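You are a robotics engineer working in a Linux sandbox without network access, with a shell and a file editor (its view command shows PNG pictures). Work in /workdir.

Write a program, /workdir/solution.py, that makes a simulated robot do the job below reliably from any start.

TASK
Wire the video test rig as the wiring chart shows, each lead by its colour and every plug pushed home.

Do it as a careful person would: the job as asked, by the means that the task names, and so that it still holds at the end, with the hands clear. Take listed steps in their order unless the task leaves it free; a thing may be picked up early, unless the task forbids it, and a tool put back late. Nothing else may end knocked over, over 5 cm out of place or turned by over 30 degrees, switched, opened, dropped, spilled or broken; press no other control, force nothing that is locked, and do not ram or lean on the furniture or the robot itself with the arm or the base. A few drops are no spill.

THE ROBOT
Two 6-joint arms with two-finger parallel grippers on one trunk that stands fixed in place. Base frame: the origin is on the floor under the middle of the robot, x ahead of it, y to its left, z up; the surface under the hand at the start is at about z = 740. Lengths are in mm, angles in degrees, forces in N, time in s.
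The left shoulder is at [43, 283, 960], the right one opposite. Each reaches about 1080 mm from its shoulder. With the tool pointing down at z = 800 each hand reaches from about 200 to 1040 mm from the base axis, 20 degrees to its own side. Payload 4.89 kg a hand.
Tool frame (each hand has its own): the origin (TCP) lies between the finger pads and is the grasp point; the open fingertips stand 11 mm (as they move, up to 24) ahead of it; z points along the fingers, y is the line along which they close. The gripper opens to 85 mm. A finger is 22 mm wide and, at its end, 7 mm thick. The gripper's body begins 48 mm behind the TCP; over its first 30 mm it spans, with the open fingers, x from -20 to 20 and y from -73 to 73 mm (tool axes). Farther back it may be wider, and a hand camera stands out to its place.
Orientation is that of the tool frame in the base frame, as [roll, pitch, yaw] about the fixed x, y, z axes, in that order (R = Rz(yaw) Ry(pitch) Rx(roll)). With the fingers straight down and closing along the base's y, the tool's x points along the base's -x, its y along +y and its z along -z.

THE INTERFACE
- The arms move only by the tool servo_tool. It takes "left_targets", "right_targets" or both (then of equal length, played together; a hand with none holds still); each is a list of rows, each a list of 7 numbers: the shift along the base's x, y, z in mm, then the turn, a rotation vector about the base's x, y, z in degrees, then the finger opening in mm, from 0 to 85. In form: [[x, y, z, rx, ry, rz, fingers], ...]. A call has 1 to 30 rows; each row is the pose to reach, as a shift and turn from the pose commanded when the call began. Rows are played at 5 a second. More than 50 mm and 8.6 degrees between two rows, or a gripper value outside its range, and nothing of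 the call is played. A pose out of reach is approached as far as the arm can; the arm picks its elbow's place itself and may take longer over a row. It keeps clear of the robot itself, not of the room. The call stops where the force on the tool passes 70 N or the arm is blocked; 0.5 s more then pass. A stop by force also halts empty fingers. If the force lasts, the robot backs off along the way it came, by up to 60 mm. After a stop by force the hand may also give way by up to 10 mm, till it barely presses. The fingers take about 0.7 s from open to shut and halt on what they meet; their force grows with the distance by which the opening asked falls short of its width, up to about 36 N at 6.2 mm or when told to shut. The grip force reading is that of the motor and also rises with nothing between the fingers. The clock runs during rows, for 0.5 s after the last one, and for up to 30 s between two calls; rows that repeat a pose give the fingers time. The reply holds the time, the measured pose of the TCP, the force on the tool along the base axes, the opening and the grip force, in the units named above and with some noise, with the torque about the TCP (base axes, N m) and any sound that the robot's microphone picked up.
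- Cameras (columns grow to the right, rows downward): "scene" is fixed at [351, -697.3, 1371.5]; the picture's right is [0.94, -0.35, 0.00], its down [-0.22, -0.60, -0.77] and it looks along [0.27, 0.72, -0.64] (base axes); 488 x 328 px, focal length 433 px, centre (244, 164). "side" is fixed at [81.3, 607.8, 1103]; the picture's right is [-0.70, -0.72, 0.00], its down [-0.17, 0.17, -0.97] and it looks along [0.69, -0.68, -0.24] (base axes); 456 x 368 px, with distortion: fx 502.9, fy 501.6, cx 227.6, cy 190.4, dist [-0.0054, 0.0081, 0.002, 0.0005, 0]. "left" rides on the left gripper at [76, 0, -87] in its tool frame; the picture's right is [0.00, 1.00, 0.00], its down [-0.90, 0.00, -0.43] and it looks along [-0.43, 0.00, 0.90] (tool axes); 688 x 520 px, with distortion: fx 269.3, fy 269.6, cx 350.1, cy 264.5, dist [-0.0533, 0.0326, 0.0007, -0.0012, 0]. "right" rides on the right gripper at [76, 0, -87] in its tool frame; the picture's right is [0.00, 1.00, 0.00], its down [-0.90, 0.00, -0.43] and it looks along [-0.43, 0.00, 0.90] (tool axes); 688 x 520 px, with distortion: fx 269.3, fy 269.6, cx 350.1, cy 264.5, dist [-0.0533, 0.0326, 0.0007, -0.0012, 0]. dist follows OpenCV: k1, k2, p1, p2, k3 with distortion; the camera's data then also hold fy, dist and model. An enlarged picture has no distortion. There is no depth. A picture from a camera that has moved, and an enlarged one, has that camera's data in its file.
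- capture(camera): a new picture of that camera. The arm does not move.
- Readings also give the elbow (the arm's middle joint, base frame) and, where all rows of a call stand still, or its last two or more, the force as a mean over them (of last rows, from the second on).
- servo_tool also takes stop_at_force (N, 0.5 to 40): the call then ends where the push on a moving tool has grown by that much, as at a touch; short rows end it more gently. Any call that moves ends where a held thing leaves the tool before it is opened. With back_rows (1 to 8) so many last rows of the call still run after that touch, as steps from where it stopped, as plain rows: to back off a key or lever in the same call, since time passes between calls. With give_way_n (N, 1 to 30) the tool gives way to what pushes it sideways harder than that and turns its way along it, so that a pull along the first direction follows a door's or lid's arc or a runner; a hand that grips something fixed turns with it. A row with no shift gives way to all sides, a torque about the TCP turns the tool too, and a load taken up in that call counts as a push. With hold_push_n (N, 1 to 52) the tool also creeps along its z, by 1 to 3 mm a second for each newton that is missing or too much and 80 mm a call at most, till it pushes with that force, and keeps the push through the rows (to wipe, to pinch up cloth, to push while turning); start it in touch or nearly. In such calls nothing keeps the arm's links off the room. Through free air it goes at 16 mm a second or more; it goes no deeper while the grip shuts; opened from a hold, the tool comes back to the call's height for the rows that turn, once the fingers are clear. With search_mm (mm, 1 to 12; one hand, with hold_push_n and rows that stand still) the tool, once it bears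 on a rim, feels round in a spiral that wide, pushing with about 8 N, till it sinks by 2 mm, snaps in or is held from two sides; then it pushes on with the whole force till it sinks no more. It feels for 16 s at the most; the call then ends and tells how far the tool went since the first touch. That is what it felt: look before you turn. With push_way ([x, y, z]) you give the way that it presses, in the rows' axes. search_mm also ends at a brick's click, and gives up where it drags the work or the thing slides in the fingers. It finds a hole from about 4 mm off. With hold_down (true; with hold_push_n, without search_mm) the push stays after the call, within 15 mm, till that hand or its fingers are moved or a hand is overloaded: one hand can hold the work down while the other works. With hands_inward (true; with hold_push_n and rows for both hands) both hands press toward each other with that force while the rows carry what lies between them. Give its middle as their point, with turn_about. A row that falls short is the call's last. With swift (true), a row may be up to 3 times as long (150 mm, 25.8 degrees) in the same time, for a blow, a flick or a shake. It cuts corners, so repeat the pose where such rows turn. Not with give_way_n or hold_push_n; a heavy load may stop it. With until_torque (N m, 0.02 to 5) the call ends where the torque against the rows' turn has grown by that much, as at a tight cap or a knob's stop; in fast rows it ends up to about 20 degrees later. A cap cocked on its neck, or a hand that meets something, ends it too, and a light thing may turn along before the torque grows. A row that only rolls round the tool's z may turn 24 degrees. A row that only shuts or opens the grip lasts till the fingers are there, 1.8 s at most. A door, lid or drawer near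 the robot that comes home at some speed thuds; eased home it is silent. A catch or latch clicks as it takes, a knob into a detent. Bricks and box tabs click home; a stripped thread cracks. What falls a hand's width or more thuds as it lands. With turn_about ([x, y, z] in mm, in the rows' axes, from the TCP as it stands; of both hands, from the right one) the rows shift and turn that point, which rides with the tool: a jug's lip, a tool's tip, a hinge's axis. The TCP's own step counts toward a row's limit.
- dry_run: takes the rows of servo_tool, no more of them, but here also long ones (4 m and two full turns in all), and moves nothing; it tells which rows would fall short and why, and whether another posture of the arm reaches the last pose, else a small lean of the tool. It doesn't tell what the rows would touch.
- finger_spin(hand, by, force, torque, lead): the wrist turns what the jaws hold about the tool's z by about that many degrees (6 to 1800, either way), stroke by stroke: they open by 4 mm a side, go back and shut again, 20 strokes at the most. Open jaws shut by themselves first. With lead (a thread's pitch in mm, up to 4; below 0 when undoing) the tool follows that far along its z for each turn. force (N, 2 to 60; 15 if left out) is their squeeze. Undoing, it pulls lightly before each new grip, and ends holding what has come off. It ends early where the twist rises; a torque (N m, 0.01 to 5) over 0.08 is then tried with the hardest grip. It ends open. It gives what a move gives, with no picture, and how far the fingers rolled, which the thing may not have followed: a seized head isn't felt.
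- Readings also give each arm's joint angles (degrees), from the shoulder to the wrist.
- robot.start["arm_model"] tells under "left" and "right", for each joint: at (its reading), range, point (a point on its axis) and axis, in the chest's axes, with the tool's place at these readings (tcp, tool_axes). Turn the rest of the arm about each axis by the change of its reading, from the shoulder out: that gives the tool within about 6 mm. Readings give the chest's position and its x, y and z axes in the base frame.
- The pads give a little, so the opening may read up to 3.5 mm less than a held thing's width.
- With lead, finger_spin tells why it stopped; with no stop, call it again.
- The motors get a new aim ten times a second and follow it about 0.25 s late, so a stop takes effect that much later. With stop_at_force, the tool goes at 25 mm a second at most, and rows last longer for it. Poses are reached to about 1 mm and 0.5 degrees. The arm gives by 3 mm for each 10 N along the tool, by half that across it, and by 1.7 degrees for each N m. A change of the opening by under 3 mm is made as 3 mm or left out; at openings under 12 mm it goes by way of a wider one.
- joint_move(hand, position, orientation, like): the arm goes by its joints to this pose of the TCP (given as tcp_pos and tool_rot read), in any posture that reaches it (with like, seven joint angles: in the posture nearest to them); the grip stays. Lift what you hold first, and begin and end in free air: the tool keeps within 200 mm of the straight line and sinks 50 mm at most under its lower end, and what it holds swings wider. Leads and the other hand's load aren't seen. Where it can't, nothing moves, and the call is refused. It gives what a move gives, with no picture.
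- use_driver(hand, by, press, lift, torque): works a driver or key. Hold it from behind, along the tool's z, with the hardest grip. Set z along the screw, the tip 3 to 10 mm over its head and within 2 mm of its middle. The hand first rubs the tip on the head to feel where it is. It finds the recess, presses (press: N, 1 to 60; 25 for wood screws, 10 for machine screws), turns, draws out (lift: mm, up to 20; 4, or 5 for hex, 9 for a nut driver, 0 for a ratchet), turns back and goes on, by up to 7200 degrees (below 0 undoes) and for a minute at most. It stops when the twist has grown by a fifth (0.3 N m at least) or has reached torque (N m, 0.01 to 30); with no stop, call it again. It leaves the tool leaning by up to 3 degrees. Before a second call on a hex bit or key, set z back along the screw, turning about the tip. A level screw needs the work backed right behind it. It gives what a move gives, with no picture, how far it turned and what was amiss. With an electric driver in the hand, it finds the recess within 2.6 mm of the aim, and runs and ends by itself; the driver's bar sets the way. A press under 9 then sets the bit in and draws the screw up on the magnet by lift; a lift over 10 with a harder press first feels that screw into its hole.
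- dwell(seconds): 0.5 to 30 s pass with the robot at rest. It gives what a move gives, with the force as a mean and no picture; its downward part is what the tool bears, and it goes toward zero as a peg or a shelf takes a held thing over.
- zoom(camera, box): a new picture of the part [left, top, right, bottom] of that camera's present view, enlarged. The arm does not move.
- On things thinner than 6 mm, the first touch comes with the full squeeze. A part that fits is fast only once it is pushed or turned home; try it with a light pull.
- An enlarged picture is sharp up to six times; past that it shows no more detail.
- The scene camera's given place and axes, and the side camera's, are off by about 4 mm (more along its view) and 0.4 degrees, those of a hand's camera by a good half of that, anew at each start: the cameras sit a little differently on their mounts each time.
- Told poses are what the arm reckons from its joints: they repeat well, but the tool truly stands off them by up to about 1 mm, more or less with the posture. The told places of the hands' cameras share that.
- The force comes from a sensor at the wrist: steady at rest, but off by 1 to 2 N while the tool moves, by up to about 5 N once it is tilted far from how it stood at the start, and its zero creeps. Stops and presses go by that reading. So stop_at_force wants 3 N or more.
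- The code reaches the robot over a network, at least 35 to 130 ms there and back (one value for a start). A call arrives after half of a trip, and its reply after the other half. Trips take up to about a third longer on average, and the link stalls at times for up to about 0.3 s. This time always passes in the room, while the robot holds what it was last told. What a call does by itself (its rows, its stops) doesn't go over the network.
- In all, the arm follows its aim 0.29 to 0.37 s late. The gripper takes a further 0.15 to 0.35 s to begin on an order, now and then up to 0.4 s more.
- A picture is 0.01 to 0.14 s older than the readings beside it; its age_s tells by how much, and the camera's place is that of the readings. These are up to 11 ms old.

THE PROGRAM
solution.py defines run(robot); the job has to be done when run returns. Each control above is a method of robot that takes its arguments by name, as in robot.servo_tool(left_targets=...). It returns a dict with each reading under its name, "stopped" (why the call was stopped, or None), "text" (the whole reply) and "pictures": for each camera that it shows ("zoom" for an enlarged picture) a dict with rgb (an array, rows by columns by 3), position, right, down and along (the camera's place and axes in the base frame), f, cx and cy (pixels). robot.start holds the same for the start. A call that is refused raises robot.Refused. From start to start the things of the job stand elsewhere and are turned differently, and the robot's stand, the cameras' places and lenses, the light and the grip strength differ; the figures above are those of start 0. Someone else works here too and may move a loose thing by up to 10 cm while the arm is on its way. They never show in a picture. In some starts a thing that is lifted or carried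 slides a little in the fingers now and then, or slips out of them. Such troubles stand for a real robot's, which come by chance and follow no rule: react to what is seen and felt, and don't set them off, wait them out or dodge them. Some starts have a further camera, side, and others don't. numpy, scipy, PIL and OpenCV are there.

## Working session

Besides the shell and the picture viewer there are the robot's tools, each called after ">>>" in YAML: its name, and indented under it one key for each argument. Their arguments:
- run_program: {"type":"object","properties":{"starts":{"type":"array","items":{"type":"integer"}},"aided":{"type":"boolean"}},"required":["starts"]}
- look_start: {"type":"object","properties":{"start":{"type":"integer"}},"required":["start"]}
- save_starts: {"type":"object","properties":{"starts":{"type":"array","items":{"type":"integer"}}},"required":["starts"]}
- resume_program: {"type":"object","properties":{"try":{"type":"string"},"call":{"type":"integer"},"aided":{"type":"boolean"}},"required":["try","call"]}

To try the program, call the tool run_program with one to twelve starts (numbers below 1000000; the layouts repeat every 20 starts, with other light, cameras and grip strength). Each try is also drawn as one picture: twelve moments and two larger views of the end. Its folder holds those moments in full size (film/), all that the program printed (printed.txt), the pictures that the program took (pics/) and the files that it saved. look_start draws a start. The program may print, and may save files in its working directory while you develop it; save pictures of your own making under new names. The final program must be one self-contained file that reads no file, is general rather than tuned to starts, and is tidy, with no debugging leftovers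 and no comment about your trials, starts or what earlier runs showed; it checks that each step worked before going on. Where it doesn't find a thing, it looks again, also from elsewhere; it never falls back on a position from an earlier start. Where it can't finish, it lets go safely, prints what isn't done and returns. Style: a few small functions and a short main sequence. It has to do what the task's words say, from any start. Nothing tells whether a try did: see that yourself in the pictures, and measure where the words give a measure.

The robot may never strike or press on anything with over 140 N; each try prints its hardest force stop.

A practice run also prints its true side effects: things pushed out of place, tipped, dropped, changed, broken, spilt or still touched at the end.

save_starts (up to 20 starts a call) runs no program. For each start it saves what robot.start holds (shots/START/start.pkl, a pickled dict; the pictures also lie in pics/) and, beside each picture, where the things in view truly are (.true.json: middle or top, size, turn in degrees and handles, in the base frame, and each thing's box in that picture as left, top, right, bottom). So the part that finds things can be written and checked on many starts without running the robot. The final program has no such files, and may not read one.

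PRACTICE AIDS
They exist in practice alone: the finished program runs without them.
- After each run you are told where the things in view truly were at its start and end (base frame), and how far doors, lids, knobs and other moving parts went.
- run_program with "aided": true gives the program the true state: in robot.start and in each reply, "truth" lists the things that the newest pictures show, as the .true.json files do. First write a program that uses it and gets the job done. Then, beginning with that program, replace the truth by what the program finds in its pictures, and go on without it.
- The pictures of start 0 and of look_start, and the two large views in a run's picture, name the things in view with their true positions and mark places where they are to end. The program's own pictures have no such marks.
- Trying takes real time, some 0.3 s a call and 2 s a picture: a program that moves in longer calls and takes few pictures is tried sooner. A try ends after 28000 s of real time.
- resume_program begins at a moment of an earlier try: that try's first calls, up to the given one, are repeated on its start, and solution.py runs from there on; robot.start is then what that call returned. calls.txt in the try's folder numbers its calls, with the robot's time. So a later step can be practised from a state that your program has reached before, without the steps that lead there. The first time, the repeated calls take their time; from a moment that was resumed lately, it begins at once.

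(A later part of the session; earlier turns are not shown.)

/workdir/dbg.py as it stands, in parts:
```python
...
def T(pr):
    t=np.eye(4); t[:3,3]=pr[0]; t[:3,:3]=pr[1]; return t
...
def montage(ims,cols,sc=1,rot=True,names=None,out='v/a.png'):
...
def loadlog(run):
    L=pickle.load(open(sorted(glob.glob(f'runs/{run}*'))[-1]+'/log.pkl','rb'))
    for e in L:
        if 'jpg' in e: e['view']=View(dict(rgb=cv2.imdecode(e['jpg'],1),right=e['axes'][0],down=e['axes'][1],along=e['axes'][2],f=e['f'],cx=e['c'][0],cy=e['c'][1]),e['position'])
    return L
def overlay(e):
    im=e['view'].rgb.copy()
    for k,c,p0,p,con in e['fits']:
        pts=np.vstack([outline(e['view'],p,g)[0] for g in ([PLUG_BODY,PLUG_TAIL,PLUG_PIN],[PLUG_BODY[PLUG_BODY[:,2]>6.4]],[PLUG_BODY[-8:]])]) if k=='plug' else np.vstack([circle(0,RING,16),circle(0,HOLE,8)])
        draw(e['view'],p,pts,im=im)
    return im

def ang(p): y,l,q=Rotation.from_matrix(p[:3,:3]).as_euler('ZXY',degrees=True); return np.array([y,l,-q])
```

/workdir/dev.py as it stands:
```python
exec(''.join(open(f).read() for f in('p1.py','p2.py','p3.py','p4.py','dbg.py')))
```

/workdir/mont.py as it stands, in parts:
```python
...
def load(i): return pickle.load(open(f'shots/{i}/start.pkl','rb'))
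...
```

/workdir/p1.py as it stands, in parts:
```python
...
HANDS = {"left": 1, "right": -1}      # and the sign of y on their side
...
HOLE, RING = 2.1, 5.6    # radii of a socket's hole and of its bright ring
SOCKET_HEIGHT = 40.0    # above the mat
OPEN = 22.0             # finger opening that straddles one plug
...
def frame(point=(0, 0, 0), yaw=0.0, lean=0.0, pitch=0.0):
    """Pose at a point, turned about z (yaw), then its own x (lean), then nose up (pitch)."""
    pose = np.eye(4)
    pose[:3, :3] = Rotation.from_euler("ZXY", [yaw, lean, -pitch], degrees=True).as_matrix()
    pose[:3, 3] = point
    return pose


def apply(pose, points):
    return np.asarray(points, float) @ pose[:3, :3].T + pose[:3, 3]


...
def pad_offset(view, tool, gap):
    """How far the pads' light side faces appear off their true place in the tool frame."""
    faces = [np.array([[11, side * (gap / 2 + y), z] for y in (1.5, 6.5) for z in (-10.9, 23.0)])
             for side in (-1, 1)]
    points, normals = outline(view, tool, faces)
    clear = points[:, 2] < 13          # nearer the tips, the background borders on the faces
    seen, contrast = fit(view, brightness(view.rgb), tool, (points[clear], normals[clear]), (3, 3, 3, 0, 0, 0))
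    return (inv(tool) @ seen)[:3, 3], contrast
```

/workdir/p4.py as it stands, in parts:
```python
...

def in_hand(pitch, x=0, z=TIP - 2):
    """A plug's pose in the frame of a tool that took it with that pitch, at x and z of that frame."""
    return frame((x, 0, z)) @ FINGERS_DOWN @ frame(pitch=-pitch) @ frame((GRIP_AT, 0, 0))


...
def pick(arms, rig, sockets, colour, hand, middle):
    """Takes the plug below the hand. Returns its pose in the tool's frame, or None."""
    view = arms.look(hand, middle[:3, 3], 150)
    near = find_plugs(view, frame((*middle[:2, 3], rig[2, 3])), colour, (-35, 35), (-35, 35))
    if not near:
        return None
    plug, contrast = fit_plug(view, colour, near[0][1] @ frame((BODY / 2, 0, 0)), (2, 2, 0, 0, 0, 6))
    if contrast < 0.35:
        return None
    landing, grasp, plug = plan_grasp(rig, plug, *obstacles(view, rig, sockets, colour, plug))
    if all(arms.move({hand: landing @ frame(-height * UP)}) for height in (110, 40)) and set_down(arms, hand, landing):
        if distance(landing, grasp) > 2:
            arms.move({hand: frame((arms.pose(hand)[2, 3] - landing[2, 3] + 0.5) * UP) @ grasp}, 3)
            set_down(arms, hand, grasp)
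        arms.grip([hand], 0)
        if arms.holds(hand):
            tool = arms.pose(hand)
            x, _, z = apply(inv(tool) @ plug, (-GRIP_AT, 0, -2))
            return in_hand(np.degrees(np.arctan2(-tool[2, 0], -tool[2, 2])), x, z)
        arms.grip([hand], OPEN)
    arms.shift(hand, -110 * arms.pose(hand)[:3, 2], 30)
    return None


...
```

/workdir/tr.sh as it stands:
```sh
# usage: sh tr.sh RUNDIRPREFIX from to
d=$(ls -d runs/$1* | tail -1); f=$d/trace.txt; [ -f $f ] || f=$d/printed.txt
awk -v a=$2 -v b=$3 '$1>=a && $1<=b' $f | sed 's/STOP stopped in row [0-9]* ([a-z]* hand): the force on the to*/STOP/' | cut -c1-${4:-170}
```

>>> run_program:
  starts: [27,32,33,34,35,36,37,38]
  aided: true

```text
start 27: the program ran to its end; ended at 805 s after 474 calls; force stops 0; side effects: none; picture: runs/015_start27/film.png
truly, at the start (base frame, mm): video lead middle [728.0, 193.0, 753.0]; jack plug middle [730.0, 425.0, 756.0], turned -68.0 degrees; jack plug middle [725.0, -39.0, 756.0], turned -15.0 degrees; audio lead middle [695.0, 48.0, 753.0]; jack plug middle [697.0, 279.0, 756.0], turned -70.0 degrees; jack plug middle [692.0, -185.0, 756.0], turned -48.0 degrees; video lead middle [665.0, 182.0, 753.0]; jack plug middle [668.0, 414.0, 756.0], turned -70.0 degrees; jack plug middle [663.0, -50.0, 756.0], turned -48.0 degrees; video lead middle [633.0, 62.0, 753.0]; jack plug middle [636.0, 294.0, 756.0], turned -67.0 degrees; jack plug middle [631.0, -170.0, 756.0], turned -26.0 degrees; audio lead middle [604.0, 200.0, 753.0]; jack plug middle [606.0, 432.0, 756.0], turned -40.0 degrees; jack plug middle [601.0, -32.0, 756.0], turned -19.0 degrees; video lead middle [571.0, 51.0, 753.0]
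truly, at the end (base frame, mm): video lead middle [636.0, 107.0, 772.0]; jack plug middle [757.0, 186.0, 792.0], turned -90.0 degrees; jack plug middle [754.0, 23.0, 792.0], turned -91.0 degrees; audio lead middle [638.0, 336.0, 771.0]; jack plug middle [759.0, 386.0, 792.0], turned 74.0 degrees; jack plug middle [758.0, 281.0, 792.0], turned -92.0 degrees; video lead middle [633.0, -105.0, 770.0]; jack plug middle [754.0, -52.0, 792.0], turned -90.0 degrees; jack plug middle [753.0, -165.0, 792.0], turned -112.0 degrees; video lead middle [648.0, 121.0, 780.0]; jack plug middle [758.0, 250.0, 792.0], turned -4.0 degrees; jack plug middle [755.0, -8.0, 792.0], turned -174.0 degrees; audio lead middle [634.0, 378.0, 770.0]; jack plug middle [760.0, 430.0, 792.0], turned 11.0 degrees; jack plug middle [751.0, 314.0, 791.0], turned -98.0 degrees; video lead middle [635.0, 125.0, 774.0]
not done: ['white']

start 32: the program ran to its end; ended at 726 s after 427 calls; force stops 0; side effects: none; picture: runs/015_start32/film.png
truly, at the start (base frame, mm): video lead middle [674.0, 40.0, 753.0]; jack plug middle [673.0, 272.0, 756.0], turned -68.0 degrees; jack plug middle [674.0, -192.0, 756.0], turned -14.0 degrees; audio lead middle [643.0, -106.0, 753.0]; jack plug middle [642.0, 126.0, 756.0], turned -69.0 degrees; jack plug middle [643.0, -338.0, 756.0], turned -47.0 degrees; video lead middle [611.0, 28.0, 753.0]; jack plug middle [611.0, 260.0, 756.0], turned -69.0 degrees; jack plug middle [612.0, -204.0, 756.0], turned -47.0 degrees; video lead middle [581.0, -92.0, 753.0]; jack plug middle [580.0, 140.0, 756.0], turned -67.0 degrees; jack plug middle [581.0, -324.0, 756.0], turned -25.0 degrees; audio lead middle [550.0, 46.0, 753.0];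 jack plug middle [549.0, 278.0, 756.0], turned -39.0 degrees; jack plug middle [550.0, -186.0, 756.0], turned -18.0 degrees; video lead middle [519.0, -104.0, 753.0]
truly, at the end (base frame, mm): video lead middle [584.0, -47.0, 771.0]; jack plug middle [702.0, 35.0, 792.0], turned 70.0 degrees; jack plug middle [703.0, -130.0, 792.0], turned 100.0 degrees; audio lead middle [581.0, 184.0, 771.0]; jack plug middle [702.0, 233.0, 792.0], turned 83.0 degrees; jack plug middle [702.0, 131.0, 792.0], turned 137.0 degrees; video lead middle [571.0, -314.0, 774.0]; jack plug middle [662.0, -342.0, 766.0], turned 102.0 degrees; jack plug middle [699.0, -318.0, 791.0], turned -146.0 degrees; video lead middle [595.0, -34.0, 779.0]; jack plug middle [702.0, 99.0, 792.0], turned 45.0 degrees; jack plug middle [703.0, -162.0, 792.0], turned -170.0 degrees; audio lead middle [581.0, 222.0, 771.0]; jack plug middle [702.0, 278.0, 792.0], turned -88.0 degrees; jack plug middle [702.0, 163.0, 791.0], turned 126.0 degrees; video lead middle [581.0, -28.0, 773.0]
not done: ['purple', 'purple']

start 33: the program ran to its end; ended at 818 s after 466 calls; force stops 0; side effects: none; picture: runs/015_start33/film.png
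truly, at the start (base frame, mm): video lead middle [690.0, 94.0, 753.0]; jack plug middle [697.0, 326.0, 756.0], turned -70.0 degrees; jack plug middle [682.0, -138.0, 756.0], turned -16.0 degrees; audio lead middle [654.0, -51.0, 753.0]; jack plug middle [662.0, 181.0, 756.0], turned -71.0 degrees; jack plug middle [647.0, -283.0, 756.0], turned -49.0 degrees; video lead middle [627.0, 84.0, 753.0]; jack plug middle [635.0, 316.0, 756.0], turned -71.0 degrees; jack plug middle [620.0, -148.0, 756.0], turned -49.0 degrees; video lead middle [593.0, -35.0, 753.0]; jack plug middle [600.0, 197.0, 756.0], turned -69.0 degrees; jack plug middle [585.0, -267.0, 756.0], turned -27.0 degrees; audio lead middle [566.0, 104.0, 753.0]; jack plug middle [574.0, 336.0, 756.0], turned -41.0 degrees; jack plug middle [558.0, -128.0, 756.0], turned -20.0 degrees; video lead middle [530.0, -45.0, 753.0]
truly, at the end (base frame, mm): video lead middle [597.0, 15.0, 770.0]; jack plug middle [719.0, 86.0, 792.0], turned 51.0 degrees; jack plug middle [713.0, -77.0, 792.0], turned 94.0 degrees; audio lead middle [602.0, 236.0, 773.0]; jack plug middle [725.0, 286.0, 792.0], turned -93.0 degrees; jack plug middle [722.0, 182.0, 792.0], turned -91.0 degrees; video lead middle [589.0, -203.0, 770.0]; jack plug middle [711.0, -153.0, 792.0], turned 64.0 degrees; jack plug middle [707.0, -265.0, 792.0], turned 107.0 degrees; video lead middle [611.0, 24.0, 778.0]; jack plug middle [720.0, 150.0, 792.0], turned 70.0 degrees; jack plug middle [712.0, -109.0, 792.0], turned 116.0 degrees; audio lead middle [604.0, 279.0, 772.0]; jack plug middle [727.0, 330.0, 792.0], turned 129.0 degrees; jack plug middle [723.0, 214.0, 792.0], turned 39.0 degrees; video lead middle [595.0, 28.0, 774.0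]
not done: []

start 34: the program ran to its end; ended at 746 s after 439 calls; force stops 0; side effects: none; picture: runs/015_start34/film.png
truly, at the start (base frame, mm): video lead middle [741.0, -6.0, 753.0]; jack plug middle [738.0, 226.0, 756.0], turned -67.0 degrees; jack plug middle [743.0, -238.0, 756.0], turned -13.0 degrees; audio lead middle [711.0, -152.0, 753.0]; jack plug middle [708.0, 79.0, 756.0], turned -69.0 degrees; jack plug middle [714.0, -384.0, 756.0], turned -47.0 degrees; video lead middle [679.0, -19.0, 753.0]; jack plug middle [676.0, 213.0, 756.0], turned -69.0 degrees; jack plug middle [681.0, -251.0, 756.0], turned -47.0 degrees; video lead middle [649.0, -139.0, 753.0]; jack plug middle [646.0, 93.0, 756.0], turned -66.0 degrees; jack plug middle [652.0, -371.0, 756.0], turned -24.0 degrees; audio lead middle [617.0, -2.0, 753.0]; jack plug middle [614.0, 230.0, 756.0], turned -39.0 degrees; jack plug middle [619.0, -234.0, 756.0], turned -18.0 degrees; video lead middle [587.0, -152.0, 753.0]
truly, at the end (base frame, mm): video lead middle [651.0, -95.0, 772.0]; jack plug middle [769.0, -12.0, 792.0], turned -89.0 degrees; jack plug middle [772.0, -178.0, 792.0], turned -89.0 degrees; audio lead middle [647.0, 136.0, 770.0]; jack plug middle [767.0, 187.0, 792.0], turned 71.0 degrees; jack plug middle [768.0, 84.0, 792.0], turned -92.0 degrees; video lead middle [653.0, -308.0, 770.0]; jack plug middle [773.0, -254.0, 792.0], turned 65.0 degrees; jack plug middle [774.0, -364.0, 792.0], turned -124.0 degrees; video lead middle [663.0, -81.0, 781.0]; jack plug middle [769.0, 52.0, 792.0], turned 70.0 degrees; jack plug middle [772.0, -210.0, 792.0], turned -162.0 degrees; audio lead middle [646.0, 174.0, 771.0];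 jack plug middle [767.0, 231.0, 792.0], turned 71.0 degrees; jack plug middle [768.0, 117.0, 792.0], turned -134.0 degrees; video lead middle [649.0, -77.0, 774.0]
not done: []

start 35: the program ran to its end; ended at 772 s after 466 calls; force stops 0; side effects: none; picture: runs/015_start35/film.png
truly, at the start (base frame, mm): video lead middle [689.0, 3.0, 753.0]; jack plug middle [695.0, 235.0, 756.0], turned -149.0 degrees; jack plug middle [683.0, -229.0, 756.0], turned 5.0 degrees; audio lead middle [654.0, -142.0, 753.0]; jack plug middle [660.0, 89.0, 756.0], turned -143.0 degrees; jack plug middle [649.0, -374.0, 756.0], turned 11.0 degrees; video lead middle [627.0, -8.0, 753.0]; jack plug middle [633.0, 224.0, 756.0], turned -142.0 degrees; jack plug middle [621.0, -240.0, 756.0], turned 9.0 degrees; video lead middle [593.0, -127.0, 753.0]; jack plug middle [599.0, 105.0, 756.0], turned -140.0 degrees; jack plug middle [587.0, -359.0, 756.0], turned 9.0 degrees; audio lead middle [565.0, 12.0, 753.0]; jack plug middle [571.0, 244.0, 756.0], turned -135.0 degrees; jack plug middle [559.0, -220.0, 756.0], turned 8.0 degrees; video lead middle [530.0, -137.0, 753.0]
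truly, at the end (base frame, mm): video lead middle [597.0, -81.0, 771.0]; jack plug middle [718.0, -4.0, 792.0], turned -85.0 degrees; jack plug middle [714.0, -167.0, 792.0], turned -92.0 degrees; audio lead middle [601.0, 147.0, 771.0]; jack plug middle [723.0, 193.0, 792.0], turned -53.0 degrees; jack plug middle [721.0, 91.0, 792.0], turned -108.0 degrees; video lead middle [589.0, -294.0, 770.0]; jack plug middle [712.0, -243.0, 792.0], turned -87.0 degrees; jack plug middle [707.0, -356.0, 792.0], turned -157.0 degrees; video lead middle [609.0, -68.0, 780.0]; jack plug middle [720.0, 60.0, 792.0], turned 57.0 degrees; jack plug middle [713.0, -199.0, 792.0], turned 106.0 degrees; audio lead middle [596.0, 174.0, 764.0]; jack plug middle [724.0, 237.0, 792.0], turned 69.0 degrees; jack plug middle [704.0, 134.0, 756.0], turned -63.0 degrees; video lead middle [595.0, -64.0, 773.0]
not done: ['white', 'green', 'green']

start 36: the program ran to its end; ended at 915 s after 514 calls; force stops 0; side effects: none; picture: runs/015_start36/film.png
truly, at the start (base frame, mm): video lead middle [692.0, 98.0, 753.0]; jack plug middle [692.0, 330.0, 756.0], turned -59.0 degrees; jack plug middle [692.0, -134.0, 756.0], turned -20.0 degrees; audio lead middle [661.0, -48.0, 753.0]; jack plug middle [661.0, 184.0, 756.0], turned -62.0 degrees; jack plug middle [661.0, -280.0, 756.0], turned -53.0 degrees; video lead middle [630.0, 86.0, 753.0]; jack plug middle [630.0, 318.0, 756.0], turned -62.0 degrees; jack plug middle [630.0, -146.0, 756.0], turned -53.0 degrees; video lead middle [599.0, -34.0, 753.0]; jack plug middle [599.0, 198.0, 756.0], turned -63.0 degrees; jack plug middle [599.0, -266.0, 756.0], turned -32.0 degrees; audio lead middle [568.0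, 104.0, 753.0]; jack plug middle [568.0, 336.0, 756.0], turned -40.0 degrees; jack plug middle [568.0, -128.0, 756.0], turned -24.0 degrees; video lead middle [537.0, -46.0, 753.0]
truly, at the end (base frame, mm): video lead middle [603.0, 11.0, 771.0]; jack plug middle [722.0, 92.0, 792.0], turned -79.0 degrees; jack plug middle [722.0, -71.0, 792.0], turned 107.0 degrees; audio lead middle [601.0, 239.0, 771.0]; jack plug middle [722.0, 291.0, 792.0], turned -90.0 degrees; jack plug middle [722.0, 188.0, 792.0], turned -137.0 degrees; video lead middle [602.0, -201.0, 770.0]; jack plug middle [722.0, -147.0, 792.0], turned -87.0 degrees; jack plug middle [722.0, -260.0, 792.0], turned 156.0 degrees; video lead middle [614.0, 27.0, 779.0]; jack plug middle [722.0, 156.0, 792.0], turned 21.0 degrees; jack plug middle [722.0, -103.0, 792.0], turned -91.0 degrees; audio lead middle [601.0, 274.0, 772.0]; jack plug middle [723.0, 335.0, 792.0], turned -90.0 degrees; jack plug middle [722.0, 220.0, 792.0], turned -131.0 degrees; video lead middle [601.0, 30.0, 773.0]
not done: []

start 37: the program ran to its end; ended at 658 s after 395 calls; force stops 0; side effects: none; picture: runs/015_start37/film.png
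truly, at the start (base frame, mm): video lead middle [692.0, 98.0, 753.0]; jack plug middle [692.0, 330.0, 756.0], turned -59.0 degrees; jack plug middle [692.0, -134.0, 756.0], turned -20.0 degrees; audio lead middle [661.0, -48.0, 753.0]; jack plug middle [661.0, 184.0, 756.0], turned -62.0 degrees; jack plug middle [661.0, -280.0, 756.0], turned -53.0 degrees; video lead middle [630.0, 86.0, 753.0]; jack plug middle [630.0, 318.0, 756.0], turned -62.0 degrees; jack plug middle [630.0, -146.0, 756.0], turned -53.0 degrees; video lead middle [599.0, -34.0, 753.0]; jack plug middle [599.0, 198.0, 756.0], turned -63.0 degrees; jack plug middle [599.0, -266.0, 756.0], turned -32.0 degrees; audio lead middle [568.0, 104.0, 753.0]; jack plug middle [568.0, 336.0, 756.0], turned -40.0 degrees; jack plug middle [568.0, -128.0, 756.0], turned -24.0 degrees; video lead middle [537.0, -46.0, 753.0]
truly, at the end (base frame, mm): video lead middle [602.0, 10.0, 769.0]; jack plug middle [721.0, 91.0, 792.0], turned -28.0 degrees; jack plug middle [721.0, -72.0, 792.0], turned 115.0 degrees; audio lead middle [600.0, 241.0, 771.0]; jack plug middle [721.0, 291.0, 792.0], turned 73.0 degrees; jack plug middle [721.0, 187.0, 792.0], turned -172.0 degrees; video lead middle [600.0, -203.0, 770.0]; jack plug middle [720.0, -148.0, 792.0], turned -85.0 degrees; jack plug middle [721.0, -260.0, 792.0], turned 120.0 degrees; video lead middle [613.0, 24.0, 779.0]; jack plug middle [721.0, 155.0, 792.0], turned 77.0 degrees; jack plug middle [721.0, -104.0, 792.0], turned 102.0 degrees; audio lead middle [600.0, 279.0, 772.0]; jack plug middle [721.0, 335.0, 792.0], turned 123.0 degrees; jack plug middle [721.0, 219.0, 792.0], turned -14.0 degrees; video lead middle [600.0, 29.0, 772.0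]
not done: ['green', 'green']

start 38: the program ran to its end; ended at 786 s after 423 calls; force stops 0; side effects: none; picture: runs/015_start38/film.png
truly, at the start (base frame, mm): video lead middle [692.0, 98.0, 753.0]; jack plug middle [692.0, 330.0, 756.0], turned -59.0 degrees; jack plug middle [692.0, -134.0, 756.0], turned -20.0 degrees; audio lead middle [661.0, -48.0, 753.0]; jack plug middle [661.0, 184.0, 756.0], turned -62.0 degrees; jack plug middle [661.0, -280.0, 756.0], turned -53.0 degrees; video lead middle [630.0, 86.0, 753.0]; jack plug middle [630.0, 318.0, 756.0], turned -62.0 degrees; jack plug middle [630.0, -146.0, 756.0], turned -53.0 degrees; video lead middle [599.0, -34.0, 753.0]; jack plug middle [599.0, 198.0, 756.0], turned -63.0 degrees; jack plug middle [599.0, -266.0, 756.0], turned -32.0 degrees; audio lead middle [568.0, 104.0, 753.0]; jack plug middle [568.0, 336.0, 756.0], turned -40.0 degrees; jack plug middle [568.0, -128.0, 756.0], turned -24.0 degrees; video lead middle [537.0, -46.0, 753.0]
truly, at the end (base frame, mm): video lead middle [603.0, 10.0, 771.0]; jack plug middle [722.0, 93.0, 792.0], turned 27.0 degrees; jack plug middle [722.0, -73.0, 792.0], turned 103.0 degrees; audio lead middle [602.0, 242.0, 771.0]; jack plug middle [723.0, 291.0, 792.0], turned 61.0 degrees; jack plug middle [722.0, 189.0, 792.0], turned -118.0 degrees; video lead middle [601.0, -202.0, 770.0]; jack plug middle [722.0, -149.0, 792.0], turned -87.0 degrees; jack plug middle [721.0, -260.0, 792.0], turned 160.0 degrees; video lead middle [615.0, 25.0, 780.0]; jack plug middle [722.0, 157.0, 792.0], turned -23.0 degrees; jack plug middle [722.0, -105.0, 792.0], turned -119.0 degrees; audio lead middle [601.0,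 278.0, 771.0]; jack plug middle [723.0, 335.0, 792.0], turned -37.0 degrees; jack plug middle [723.0, 221.0, 792.0], turned 26.0 degrees; video lead middle [601.0, 29.0, 773.0]
not done: []
```

```bash
cd /workdir; cat > stats3.py <<'E'
import sys,glob,re
for d in sorted(glob.glob(f'runs/{sys.argv[1]}*')):
    out=[]
    for l in open(d+'/trace.txt'):
        m=re.search(r'^ *(\d+) insert (left|right) (\w+)',l)
        if m: out.append(' | %s %s%s:'%(m[1],m[2][0],m[3][0]))
        m=re.search(r'FAULT (aim \[ ?0\. +(.*)\]|pitch (.*))',l)
        if m: out.append('A(%s)'%','.join(m[2].split()) if m[2] else 'P'+m[3])
        m=re.search(r'(enter|press_home) . tip \[ *(\S+)',l)
        if m and ('STOP' in l or 'F[' in l): out.append(('S' if 'search' in l or 'felt' in l or 'first touch' in l else m[1][0])+m[2]+('*' if 'snap' in l else ''))
        if '-> insert' in l: out.append('FAIL')
        if 'held thing left' in l: out.append('DROP')
    s=' '.join(out); print(d[5:], ' |'.join(x for x in s.split(' |') if 'FAIL' in x or 'DROP' in x or x.count(' e')+x.count(' p')+x.count(' S')>2))
E
python stats3.py 015 | cut -c1-900
```

```text
015_start27  77 rb: P-7 e5.5 p9.3 p10.3 p10.5*  | 107 lb: P-12 e5.6 p7.8 FAIL  | 149 lb: A(-0.3,-3.) e3.2 p3.2 FAIL  | 263 rg: P-6 e6.8 p9.6 p16.2*  | 326 ry: A(3.5,-0.1) e1.2 S10.3 p10.4 p13.6*  | 361 ly: P-9 e6.9 p9.4 p15.7*  | 426 rr: A(0.9,-2.5) e1.1 S9.3 p10. p15.4*  | 459 lr: A(-0.5,-2.7) e1.9 S10.7 p11.5 p17.9*  | 613 rp: P-10 e5.7 p8.2 p8.4 p15.7*  | 710 lw: P7 e6.7 p8.7 p23.3*  | 743 rw: P-6 e7.4 p10. FAIL
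015_start32  75 rb: A(1.7,-2.6) e0.5 S9.2 p9.8 p12.7*  | 234 ry: A(-2.8,-1.7) e1. S10.1 p15.2*  | 314 rr: P-9 e4.9 p7.5 p10.5 p16.4*  | 350 lr: P8 e4.1 p5.3 FAIL  | 390 lr: A(-1.3,-2.9) e0.1 S9.4 p14.5*  | 527 rp: A(-2.4,1.) e0.8 S9.6 p11.3 FAIL  | 552 lp: P10 e3.3 p4.7 FAIL  | 597 rp: FAIL  | 693 rw: A(1.4,-2.4) e1.9 S9.4 p9.6 p15.1*
015_start33 DROP  | 169 lb: P-8 e4.7 p7.2 p6.6 p13.5*  | 238 lg: A(1.9,1.3) e0.1 S8.7 p14.*  | 262 rg: A(-0.4,2.) e0.7 S9. p14.2*  | 338 ly: A(-2.7,2.1) e1.5 S10.5 p11.3 p15.1*  | 405 rr: P-6 e5. p8. p7.8 p12.8*  | 441 lr: A(-1.5,2.5) e0.8 S9.5 p10.1 p14.3*  | 582 ro: A(-1.4,-1.5) e1.4 S8.7 p13.2*  | 640 rp: A(1.9,-1.7) e1.7 S9.9 p10.2 p14.5*  | 673 lp: P11 e3.9 p5.4 FAIL  | 716 rp: A(0.7,2.7) e-1.8 S7.4 p12.4* 
015_start34  98 rb: P11 e2.5 S3.9 p5. FAIL  | 172 rb: A(1.8,-2.1) e-0.4 S8.6 p14.6*  | 248 rg: A(1.7,0.8) e1.3 S9.5 p14.7*  | 525 rp: A(3.3,-0.4) e-0.2 S8.6 p10. p14.*  | 555 lp: P6 e1.3 S5.8 p5.8 FAIL  | 613 rp: FAIL  | 647 rp: A(0.9,2.8) e-1.5 S7.6 p13.6* 
015_start35  78 rb: A(-2.,-0.2) e0.2 S8. p13.9*  | 100 lb: P7 e2.5 p4.7 p10.3 p12.2*  | 285 ry: A(-2.3,-0.9) e1.5 S10.4 p11.3 p14.7*  | 318 ly: A(-0.6,2.7) e-0.7 S8.4 p13.4*  | 458 lo: A(0.5,-3.2) e2.1 S11.1 p11.4 p16.*  | 494 ro: A(2.6,-1.9) e2.1 S9.8 p10. p14.2*  | 564 rp: P-7 e6.6 p9.7 p11.3  | 672 rw: P-11 e6.1 p7.7 FAIL  | 736 lw: FAIL
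015_start36  96 lb: P-9 e2.2 S3.9 p6.1 p8.5*  | 175 lg: P12 e0.7 S2.1 P8 e2.2 S4. p3.9 p6.7 p11.7*  | 256 rg: P-8 e6.3 p8.8 p10.1 p14.1*  | 327 ry: P-10 e5.4 p7.4 p8.6 p15.*  | 366 ly: P6 e3.3 p4.9 p11.8* DROP  | 433 lr: A(-2.,-2.7) e-0.1 S9.4 p14.*  | 559 lo: P10 e3.3 p5. FAIL  | 619 lo: P9 e4. p5.1 FAIL  | 712 rp: P-8 e6.1 p8.9 p10.7 p17.3*  | 748 lp: A(-1.1,-3.2) e0.8 S9.9 p10.7 p12.9*  | 819 lw: P11 e3.3 p5.2 FAIL  | 883 lw: A(-1.8,-1.7) e0.4 S8.5 p8.6 p12.9*
015_start37  96 lb: P-7 e5.8 p9.1 p9.5 p13.6*  | 166 lg: P10 e3. p4.4 FAIL  | 186 rg: P11 e2.7 p4.4 FAIL  | 304 ly: P-7 e6.9 p9.5 p12.2 p15.*  | 392 lr: A(2.1,1.) e1.9 S9.4 p11. p15.4*  | 539 rp: A(0.5,1.5) e-0.2 S9. p14.2* 
015_start38  98 lb: P7 e2.1 S3.8 p3.8 p9.1 p14.7*  | 188 lg: P9 e1.2 S3. p16.3 FAIL  | 272 lg: P8 e0.3 S4.5 p5.3 p9.9 p18.7*  | 440 rr: A(2.2,0.1) e-1.9 S7. p7.9 p12.2*  | 470 lr: P7 e4.7 p6.3 p11.4 p15.6*  | 625 rp: e-4. S5.2 p6.5 p11.1*  | 660 lp: A(0.1,2.4) e0.4 S8.4 p8.7 p13.2*  | 727 lw: P7 e4.4 p6.7 p9.6 p15.4* 
```

```bash
cd /workdir && sh tr.sh 015_start37 150 235 230 | grep -v "plan\|set_down" | head -40
```

```text
  156 draw_out
  160 plug_in
  166 insert left green 0
  168    #93 held green c0.50 d[ 1.8  0.  -0.9] a[-0.   0.   4.7]
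  168    #94 ring c0.54 d[ 0.3 -1.3 -0.7] at [ 0.4 86.7 39.3]
  168    FAULT pitch 10
  175    enter l tip [ 3.  -0.4 -0.9] F[-2.  -0.3  0.4] g12.8 STOP
  178    press_home l tip [ 4.4 -0.1 -1.2] F[-4.  -2.   0.5] g12.8 STOP
  180    #101 plug green c0.10 d[-18.    0.3   0. ] a[0. 0. 0.] at [-21.6  87.   39.3]
  180   -> insert False
  186 insert right green 0
  188    #107 held green c0.47 d[ 1.  -0.3 -0.3] a[0.  0.  0.4]
  188    #108 ring c0.48 d[0.8 0.2 0.5] at [  0.3 -77.8  40.5]
  188    FAULT pitch 11
  195    enter r tip [ 2.7  0.  -0.5] F[-0.5  0.8 -0.9] g12.8 STOP
  198    press_home r tip [ 4.4  0.3 -0.9] F[-2.  -0.2 -0.7] g12.8 STOP
  200    #115 plug green c0.06 d[-7.3 -2.6 -0.2] a[-0.  0.  0.] at [-11.  -80.4  40.3]
  200   -> insert False
  203 take
  208 pick green left
  208    #122 plug green c0.51 d[-0.6  1.6  0. ] a[ 2.2 -0.   0. ] at [-13.1  86.5   6.5]
  218   -> pick None
  218 take
  222 pick green left
  222    #131 plug green c0.56 d[-0.3  0.6  0. ] a[ 1.5 -0.  -0. ] at [-12.8  85.6   6.5]
  232   -> pick None
  232 take
```

```bash
cd /workdir && cat > held.py <<'E'
exec(open('dev.py').read())
import sys
D=[]
for d in sorted(glob.glob('runs/015*')):
    L=loadlog(d[5:])
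    R=[e for e in L if e['who']=='rig'][0]
    for i,e in enumerate(L):
        if e['who']=='line_up' and e['fits'] and e['fits'][0][0]=='plug':
            k,c,p0,p,con=e['fits'][0]
            mid=apply(p,(-13.25,0,0))
            tr=e['truth']; tr=tr if isinstance(tr,list) else list(tr.values()) if tr else []
            if not D: print(type(e['truth']),str(e['truth'])[:600])
            D.append((d,i,e))
print(len(D))
E
python held.py
```

```text
<class 'list'> [{'name': 'video lead', 'centre': [614.0, 139.0, 798.0], 'corners': [[589.0, 206.0, 806.0], [604.0, 55.0, 766.0], [692.0, 23.0, 792.0], [697.0, 232.0, 871.0]], 'top_z': 871.0}, {'name': 'jack plug', 'centre': [722.0, 232.0, 871.0], 'size': [13.0, 13.0, 54.0], 'yaw': -76.0, 'tilt': 90, 'foot_top_z': [865.0, 878.0]}, {'name': 'jack plug', 'centre': [717.0, 22.0, 792.0], 'size': [13.0, 13.0, 54.0], 'yaw': -91.0, 'tilt': 90, 'foot_top_z': [783.0, 801.0]}, {'name': 'audio lead', 'centre': [691.0, 48.0, 753.0], 'corners': [[697.0, 254.0, 756.0], [692.0, -159.0, 756.0], [692.0, -159.0, 756.0], [697.0
154
```

```bash
cd /workdir && cat > held.py <<'E'
exec(open('dev.py').read())
import sys
D=[]
for d in sorted(glob.glob('runs/015*')):
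    L=loadlog(d[5:])
    for i,e in enumerate(L):
        if e['who']=='line_up' and e['fits'] and e['fits'][0][0]=='plug':
            k,c,p0,p,con=e['fits'][0]
            mid=apply(p,(-13.25,0,0))
            t=min((t for t in e['truth'] if t['name']=='jack plug'),key=lambda t:norm(t['centre']-mid))
            ring=L[i+1]['fits'][0][3]
            D.append(dict(run=d[-2:],i=i,view=e['view'],tool=e['tool'],colour=c,prior=p0,fit=p,con=con,true=np.array(t['centre']),tilt=t['tilt'],hand=e['hand'],ring=ring,ringview=L[i+1]['view'],ringprior=L[i+1]['fits'][0][2]))
pickle.dump(D,open('held.pkl','wb'))
for r in sorted({d['run'] for d in D}):
  for h in HANDS:
    E=[d for d in D if d['run']==r and d['hand']==h]
    err=np.array([apply(d['fit'],(-13.25,0,0))-d['true'] for d in E]); pe=np.array([apply(d['prior'],(-13.25,0,0))-d['true'] for d in E])
    print(r,h[0],'fit-true',np.median(err,0),'sd',err.std(0),'prior',np.median(pe,0),'ringz %.1f'%(np.median([d['ring'][2,3] for d in E])-792),'tilt/pitch',' '.join('%d/%.0f'%(d['tilt']-90,ang(d['fit'])[2]) for d in E))
E
python held.py
```

```text
27 l fit-true [ 1.44 -0.15 -2.46] sd [12.05 13.45  0.44] prior [-0.95 -0.18 -1.65] ringz -0.9 tilt/pitch 0/-0 0/0 0/0 -1/-0 0/0 0/1 0/0 0/0 0/0 0/1 0/1 -1/-0
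27 r fit-true [ 0.67  0.28 -2.53] sd [14.08 25.44  0.44] prior [-0.32  0.3  -1.86] ringz -1.6 tilt/pitch 0/0 1/0 1/1 1/-0 0/0 0/0 0/0 0/1 0/-0 0/1
32 l fit-true [ 0.49 -1.29 -2.81] sd [13.77 16.07  0.43] prior [-0.77 -1.07 -2.25] ringz -2.0 tilt/pitch 2/3 0/0 0/3 0/1 -4/-4 0/1 1/1 0/0
32 r fit-true [-4.55  0.29 -2.83] sd [12.18 19.32  1.52] prior [-12.03   0.29  -2.2 ] ringz -1.4 tilt/pitch 0/0 0/0 0/0 0/0 0/0 0/1 22/-9 24/-14 24/-13 25/-12 0/1
33 l fit-true [ 0.86 -0.72 -3.28] sd [14.66 17.1   0.25] prior [ 0.52 -0.63 -2.5 ] ringz -2.3 tilt/pitch -3/-3 0/1 0/1 0/1 0/1 0/0 0/0
33 r fit-true [-0.35  0.17 -4.02] sd [12.43 21.61  0.45] prior [-0.66  0.25 -2.77] ringz -3.2 tilt/pitch 0/0 0/1 0/4 0/0 0/-0 4/4 0/1 0/0 0/1
34 l fit-true [ 1.89 -0.56 -2.51] sd [14.52 17.22  0.31] prior [ 1.96 -0.4  -1.8 ] ringz -2.5 tilt/pitch 2/2 0/0 0/1 0/0 0/1 1/2 0/0
34 r fit-true [ 0.05 -0.14 -2.53] sd [11.61 17.38  0.73] prior [-4.2   0.03 -2.07] ringz -2.4 tilt/pitch -1/-1 9/9 0/2 0/0 2/2 0/0 3/4 0/-1 0/-0 0/-2 0/-1 -3/-3 0/0 0/0
35 l fit-true [-0.08 -1.43 -3.41] sd [9.59 8.7  0.91] prior [-1.31 -1.25 -2.63] ringz -1.8 tilt/pitch 0/0 0/0 0/3 1/1 4/4 0/0 0/1 21/-4 21/-6 21/-6 21/-6
35 r fit-true [ 0.75  0.41 -2.85] sd [13.83 27.66  0.66] prior [ 0.56  0.43 -1.82] ringz -2.3 tilt/pitch 0/-3 1/-0 1/0 0/-0 0/1 3/3 0/0 0/-0
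36 l fit-true [ 0.66  0.31 -2.19] sd [13.35 15.84  0.33] prior [ 0.66  0.31 -1.71] ringz -1.9 tilt/pitch 0/1 1/1 1/0 0/1 3/3 0/0 0/1 -5/-5 2/2 -1/-0 0/1 8/8
36 r fit-true [ 0.59  0.2  -2.97] sd [15.7  26.16  0.25] prior [-0.18  0.33 -1.88] ringz -1.9 tilt/pitch 0/0 0/1 0/0 0/0 1/1 0/1 0/1 0/1 0/1
37 l fit-true [ 0.36 -0.01 -3.08] sd [13.13 15.57  0.52] prior [-0.47  0.16 -2.19] ringz -2.1 tilt/pitch 1/1 0/0 1/5 0/1 -1/-0 -1/-0 3/3 0/0 0/0
37 r fit-true [ 0.08 -0.58 -1.93] sd [13.17 21.17  0.41] prior [-0.41 -0.61 -1.79] ringz -1.6 tilt/pitch 2/2 0/1 0/4 0/0 1/1 0/0 0/1 0/1 -1/0
38 l fit-true [ 1.26  0.12 -3.18] sd [14.57 19.82  0.45] prior [ 0.61  0.28 -2.42] ringz -3.6 tilt/pitch 0/0 0/0 1/1 1/-1 0/-0 0/0 0/1 0/0 0/0 1/1
38 r fit-true [ 0.67  0.76 -1.41] sd [13.14 22.64  0.43] prior [ 0.97  0.82 -1.95] ringz -2.5 tilt/pitch 0/1 0/1 0/1 0/1 0/1 0/1 -1/-0 0/1
```

```bash
cd /workdir && python - <<'E'
exec(open('dev.py').read())
M=[]
for d in sorted(glob.glob('runs/01[45]*')):
    L=loadlog(d[5:]); R=[e for e in L if e['who']=='rig'][0]
    M.append(np.r_[R['mount']['left'],R['mount']['right'],R['rig'][2,3]]); 
M=np.array(M); print(M.mean(0),M.std(0))
D=pickle.load(open('held.pkl','rb'))
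# error in tool frame & perpendicular to ray
for name in('fit',):
  out=[]
  for d in D:
    m=apply(d['fit'],(-13.25,0,0)); e=m-d['true']
    if norm(e)<6:
        ray=m-d['view'].position; ray/=norm(ray); perp=np.cross(ray,d['tool'][:3,1]); 
        out.append([*(d['tool'][:3,:3].T@e),e@ray,e@perp])
  out=np.array(out); print(len(out),out.mean(0),out.std(0))
print([(d['run'],d['i'],np.round(apply(d['fit'],(-13.25,0,0))-d['true'])) for d in D if norm(apply(d['fit'],(-13.25,0,0))-d['true'])>6][:8])
import json
for s in (0,1,2,16):
    st=pickle.load(open(f'shots/{s}/start.pkl','rb'))
    for h in HANDS:
        p=frame(st[h+'_tcp_pos']); p[:3,:3]=Rotation.from_euler('xyz',st[h+'_tool_rot'],degrees=True).as_matrix()
        pic=st['pictures'][h]; print(s,h,apply(inv(p),pic['position']),np.array(pic['along'])@p[:3,:3])
E
```

```text
[ 75.55  -0.33 -84.12  75.26   0.6  -84.78 749.88] [1.74 1.06 2.31 1.66 1.04 2.68 0.28]
110 [-0.19 -0.15  2.71  2.3  -1.43] [0.74 0.55 0.73 0.83 0.65]
[('27', 140, array([-29.,  33.,  -3.])), ('27', 152, array([-30.,  31.,  -3.])), ('27', 186, array([-30.,  62.,  -2.])), ('27', 189, array([-30.,  65.,  -1.])), ('27', 207, array([-33., -33.,  -2.])), ('32', 86, array([-30.,  32.,  -4.])), ('32', 98, array([-32.,  31.,  -2.])), ('32', 127, array([-33.,  63.,  -3.]))]
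0 left [ 76.2  -1.1 -87.6] [-0.43 -0.    0.9 ]
0 right [ 74.75   0.7  -86.63] [-0.43 -0.    0.9 ]
1 left [ 75.4  -0.7 -87.5] [-0.43 -0.    0.9 ]
1 right [ 75.5    0.93 -86.7 ] [-0.43 -0.    0.9 ]
2 left [ 76.2    0.83 -87.9 ] [-0.43 -0.    0.9 ]
2 right [ 75.6  -1.3 -86.7] [-0.43  0.    0.9 ]
16 left [ 75.5    0.75 -87.9 ] [-0.43 -0.    0.9 ]
16 right [ 76.6  -0.7 -86.9] [-0.43 -0.    0.9 ]
```

```bash
cd /workdir && python - <<'E'
exec(open('dev.py').read())
D=pickle.load(open('held.pkl','rb'))
sel=[d for d in D if norm(apply(d['fit'],(-13.25,0,0))-d['true'])<20 and abs(d['tilt']-90-ang(d['fit'])[2])>2.6]
print([(d['run'],d['i'],d['tilt']-90,round(ang(d['fit'])[2]),round(d['con'],2)) for d in sel])
seen=set(); ims=[];nm=[]
for d in sel:
    if (d['run'],d['colour'],d['hand']) in seen: continue
    seen.add((d['run'],d['colour'],d['hand']))
    ims.append(overlay(dict(view=d['view'],fits=[('plug',d['colour'],None,d['fit'],0)]))[:,140:550]); nm.append('%s #%d true %d fit %.0f'%(d['run'],d['i'],d['tilt']-90,ang(d['fit'])[2]))
montage(ims[:8],4,sc=0.8,names=nm)
E
```

```text
[('32', 334, 22, -9, np.float32(0.16)), ('32', 337, 24, -14, np.float32(0.16)), ('32', 340, 24, -13, np.float32(0.15)), ('32', 343, 25, -12, np.float32(0.15)), ('35', 39, 0, -3, np.float32(0.27)), ('35', 424, 21, -4, np.float32(0.04)), ('35', 427, 21, -6, np.float32(0.04)), ('35', 430, 21, -6, np.float32(0.04)), ('35', 433, 21, -6, np.float32(0.04))]
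```

View /workdir/v/a.png

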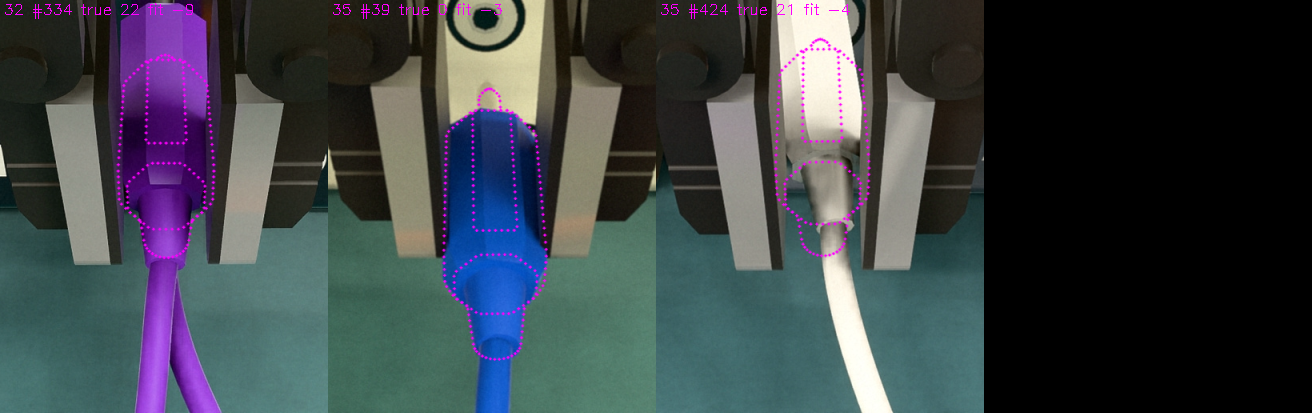

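```bash
cd /workdir && sed -i 's/for z in (-10.9, 23.0)/for z in (-13.5, 24.0)/; s/SOCKET_HEIGHT = 40.0 /SOCKET_HEIGHT = 42.3 /; s/clear = points\[:, 2\] < 13 /clear = points[:, 2] < 11 /' p1.py && sed -i 's/(-GRIP_AT, 0, -2))/(-GRIP_AT, 0, 0))/; s/z=TIP - 2)/z=TIP - 4)/' p4.py && cat > ev.py <<'E'
exec(open('dev.py').read())
import sys
try: D=pickle.load(open('held2.pkl','rb'))
except Exception:
  D=[]
  for d in sorted(glob.glob('runs/01[45]*')):
    L=loadlog(d[5:]); R=[e for e in L if e['who']=='rig'][0]
    cal={}
    for h in HANDS:
        e=[e for e in L if e['who']=='calibrate' and e['hand']==h][-1]; v=e['view']; m=apply(inv(e['tool']),v.position)
        for _ in range(2):
            off,c=pad_offset(v,e['tool'],e['gap']); m=m-off; v.position=apply(e['tool'],m)
        cal[h]=m
    print(d[5:],*[cal[h]-R['mount'][h] for h in HANDS])
    for i,e in enumerate(L):
        if e['who']=='line_up' and e['fits'] and e['fits'][0][0]=='plug' and not (L[i-2].get('fits')) :
            k,c,p0,p,con=e['fits'][0]; aided='015' in d
            mid=apply(p,(-13.25,0,0)); t=None
            if aided:
                t=min((t for t in e['truth'] if t['name']=='jack plug'),key=lambda t:norm(t['centre']-mid))
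                if norm(t['centre']-mid)>15 or abs(t['tilt']-90)>15: t=None
            for v in e['view'],L[i+1]['view']: v.position=apply(e['tool'],cal[e['hand']])
            D.append(dict(run=d[5:8]+'_'+d[-2:],i=i,view=e['view'],tool=e['tool'],colour=c,prior=p0@frame((0,0,2*aided)),old=p,oldcon=con,true=t and np.array(t['centre']),tilt=t and t['tilt']-90,hand=e['hand'],ringview=L[i+1]['view'],ring=L[i+1]['fits'][0][3]))
  for d in D:
    for k in('view','ringview'): d[k].rgb=cv2.imencode('.jpg',d[k].rgb,[1,97,cv2.IMWRITE_JPEG_SAMPLING_FACTOR,cv2.IMWRITE_JPEG_SAMPLING_FACTOR_444])[1]
  pickle.dump(D,open('held2.pkl','wb'))
for d in D:
    for k in('view','ringview'): d[k].rgb=cv2.imdecode(d[k].rgb,1)
def evaluate(f,label=''):
    t0=time.time(); err=[]; odd=[]
    for d in D:
        p,c=f(d['view'],d['colour'],d['prior']); d['fit'],d['con']=p,c; dd=inv(d['prior'])@p
        if d['true'] is not None:
            e=apply(p,(-13.25,0,0))-d['true']; err.append([*e,ang(p)[2]-d['tilt']])
            if abs(err[-1][3])>2.5 or norm(e)>3: odd.append('%s#%d%s e%s p%.0f'%(d['run'],d['i'],d['colour'][0],np.round(e,1),err[-1][3]))
        elif c<0.3 or abs(ang(dd)[2])>4: odd.append('[%s#%d%s c%.2f d%s p%.0f]'%(d['run'],d['i'],d['colour'][0],c,np.round(dd[[0,2],3],1),ang(dd)[2]))
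    err=np.array(err); print(label,len(err),'mean',err.mean(0),'sd',err.std(0),'con',np.percentile([d['con'] for d in D],[2,10,50]),'%.2fs'%((time.time()-t0)/len(D))); print('  ',*odd)
if __name__=='__main__' and len(sys.argv)>1: evaluate(fit_held)
E
python ev.py 1
```

```text
014_start20 [ 0.02  0.01 -2.64] [ 0.11 -0.02 -2.69]
014_start21 [ 0.04 -0.05 -2.66] [ 0.11 -0.02 -2.68]
014_start22 [-0.2  -0.05 -2.26] [ 0.07  0.07 -2.32]
014_start23 [ 0.04  0.02 -2.67] [-0.06  0.05 -2.56]
014_start24 [-0.01  0.02 -2.54] [-0.09 -0.04 -2.49]
014_start25 [ 0.46  0.02 -2.51] [ 0.13  0.02 -2.76]
014_start26 [-0.1   0.   -2.11] [-0.21  0.02 -2.47]
014_start27 [-0.05  0.01 -2.48] [ 0.04  0.02 -2.66]
014_start28 [-0.15  0.   -2.5 ] [-0.03 -0.01 -2.58]
014_start29 [-0.06 -0.   -2.52] [-0.13  0.03 -2.47]
014_start30 [-0.15  0.   -2.39] [ 0.18 -0.   -2.75]
014_start31 [-0.08 -0.03 -2.61] [-0.04 -0.04 -2.56]
015_start27 [-0.05  0.01 -2.48] [ 0.14  0.04 -2.76]
015_start32 [-0.14  0.03 -2.45] [-0.12  0.01 -2.4 ]
015_start33 [ 0.12 -0.04 -2.81] [-0.1  -0.02 -2.4 ]
015_start34 [ 0.16 -0.   -2.97] [ 0.18 -0.05 -2.81]
015_start35 [-0.12  0.04 -2.7 ] [-0.02 -0.02 -2.57]
015_start36 [-0.24 -0.08 -2.59] [ 0.04  0.   -2.58]
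015_start37 [-0.07 -0.01 -2.53] [-0.2  -0.01 -2.37]
015_start38 [ 0.04  0.   -2.66] [ 0.    0.01 -2.51]
 90 mean [ 0.35 -0.19 -0.16  0.42] sd [0.72 0.55 0.67 0.53] con [0.3  0.37 0.46] 0.26s
   [014_20#92g c0.43 d[-0.   0.2] p4] [014_20#217o c0.46 d[0.1 0.7] p9] [014_23#211o c0.30 d[-1.   0.6] p1] [014_28#133y c0.48 d[0.7 0.8] p7] [014_30#220o c0.27 d[ 1.3 -0.1] p0] [014_30#232o c0.49 d[1.  0.1] p5] [014_31#92g c0.50 d[ 0.6 -0.7] p4] [015_32#334p c0.17 d[9.1 0.7] p-9] [015_33#171y c0.48 d[ 0.4 -0.4] p4] 015_35#39b e[-1.6 -0.1  1.3] p-3 [015_35#424w c0.04 d[11.2  1.8] p-5] [015_37#93g c0.50 d[ 1.4 -0.5] p5]
```

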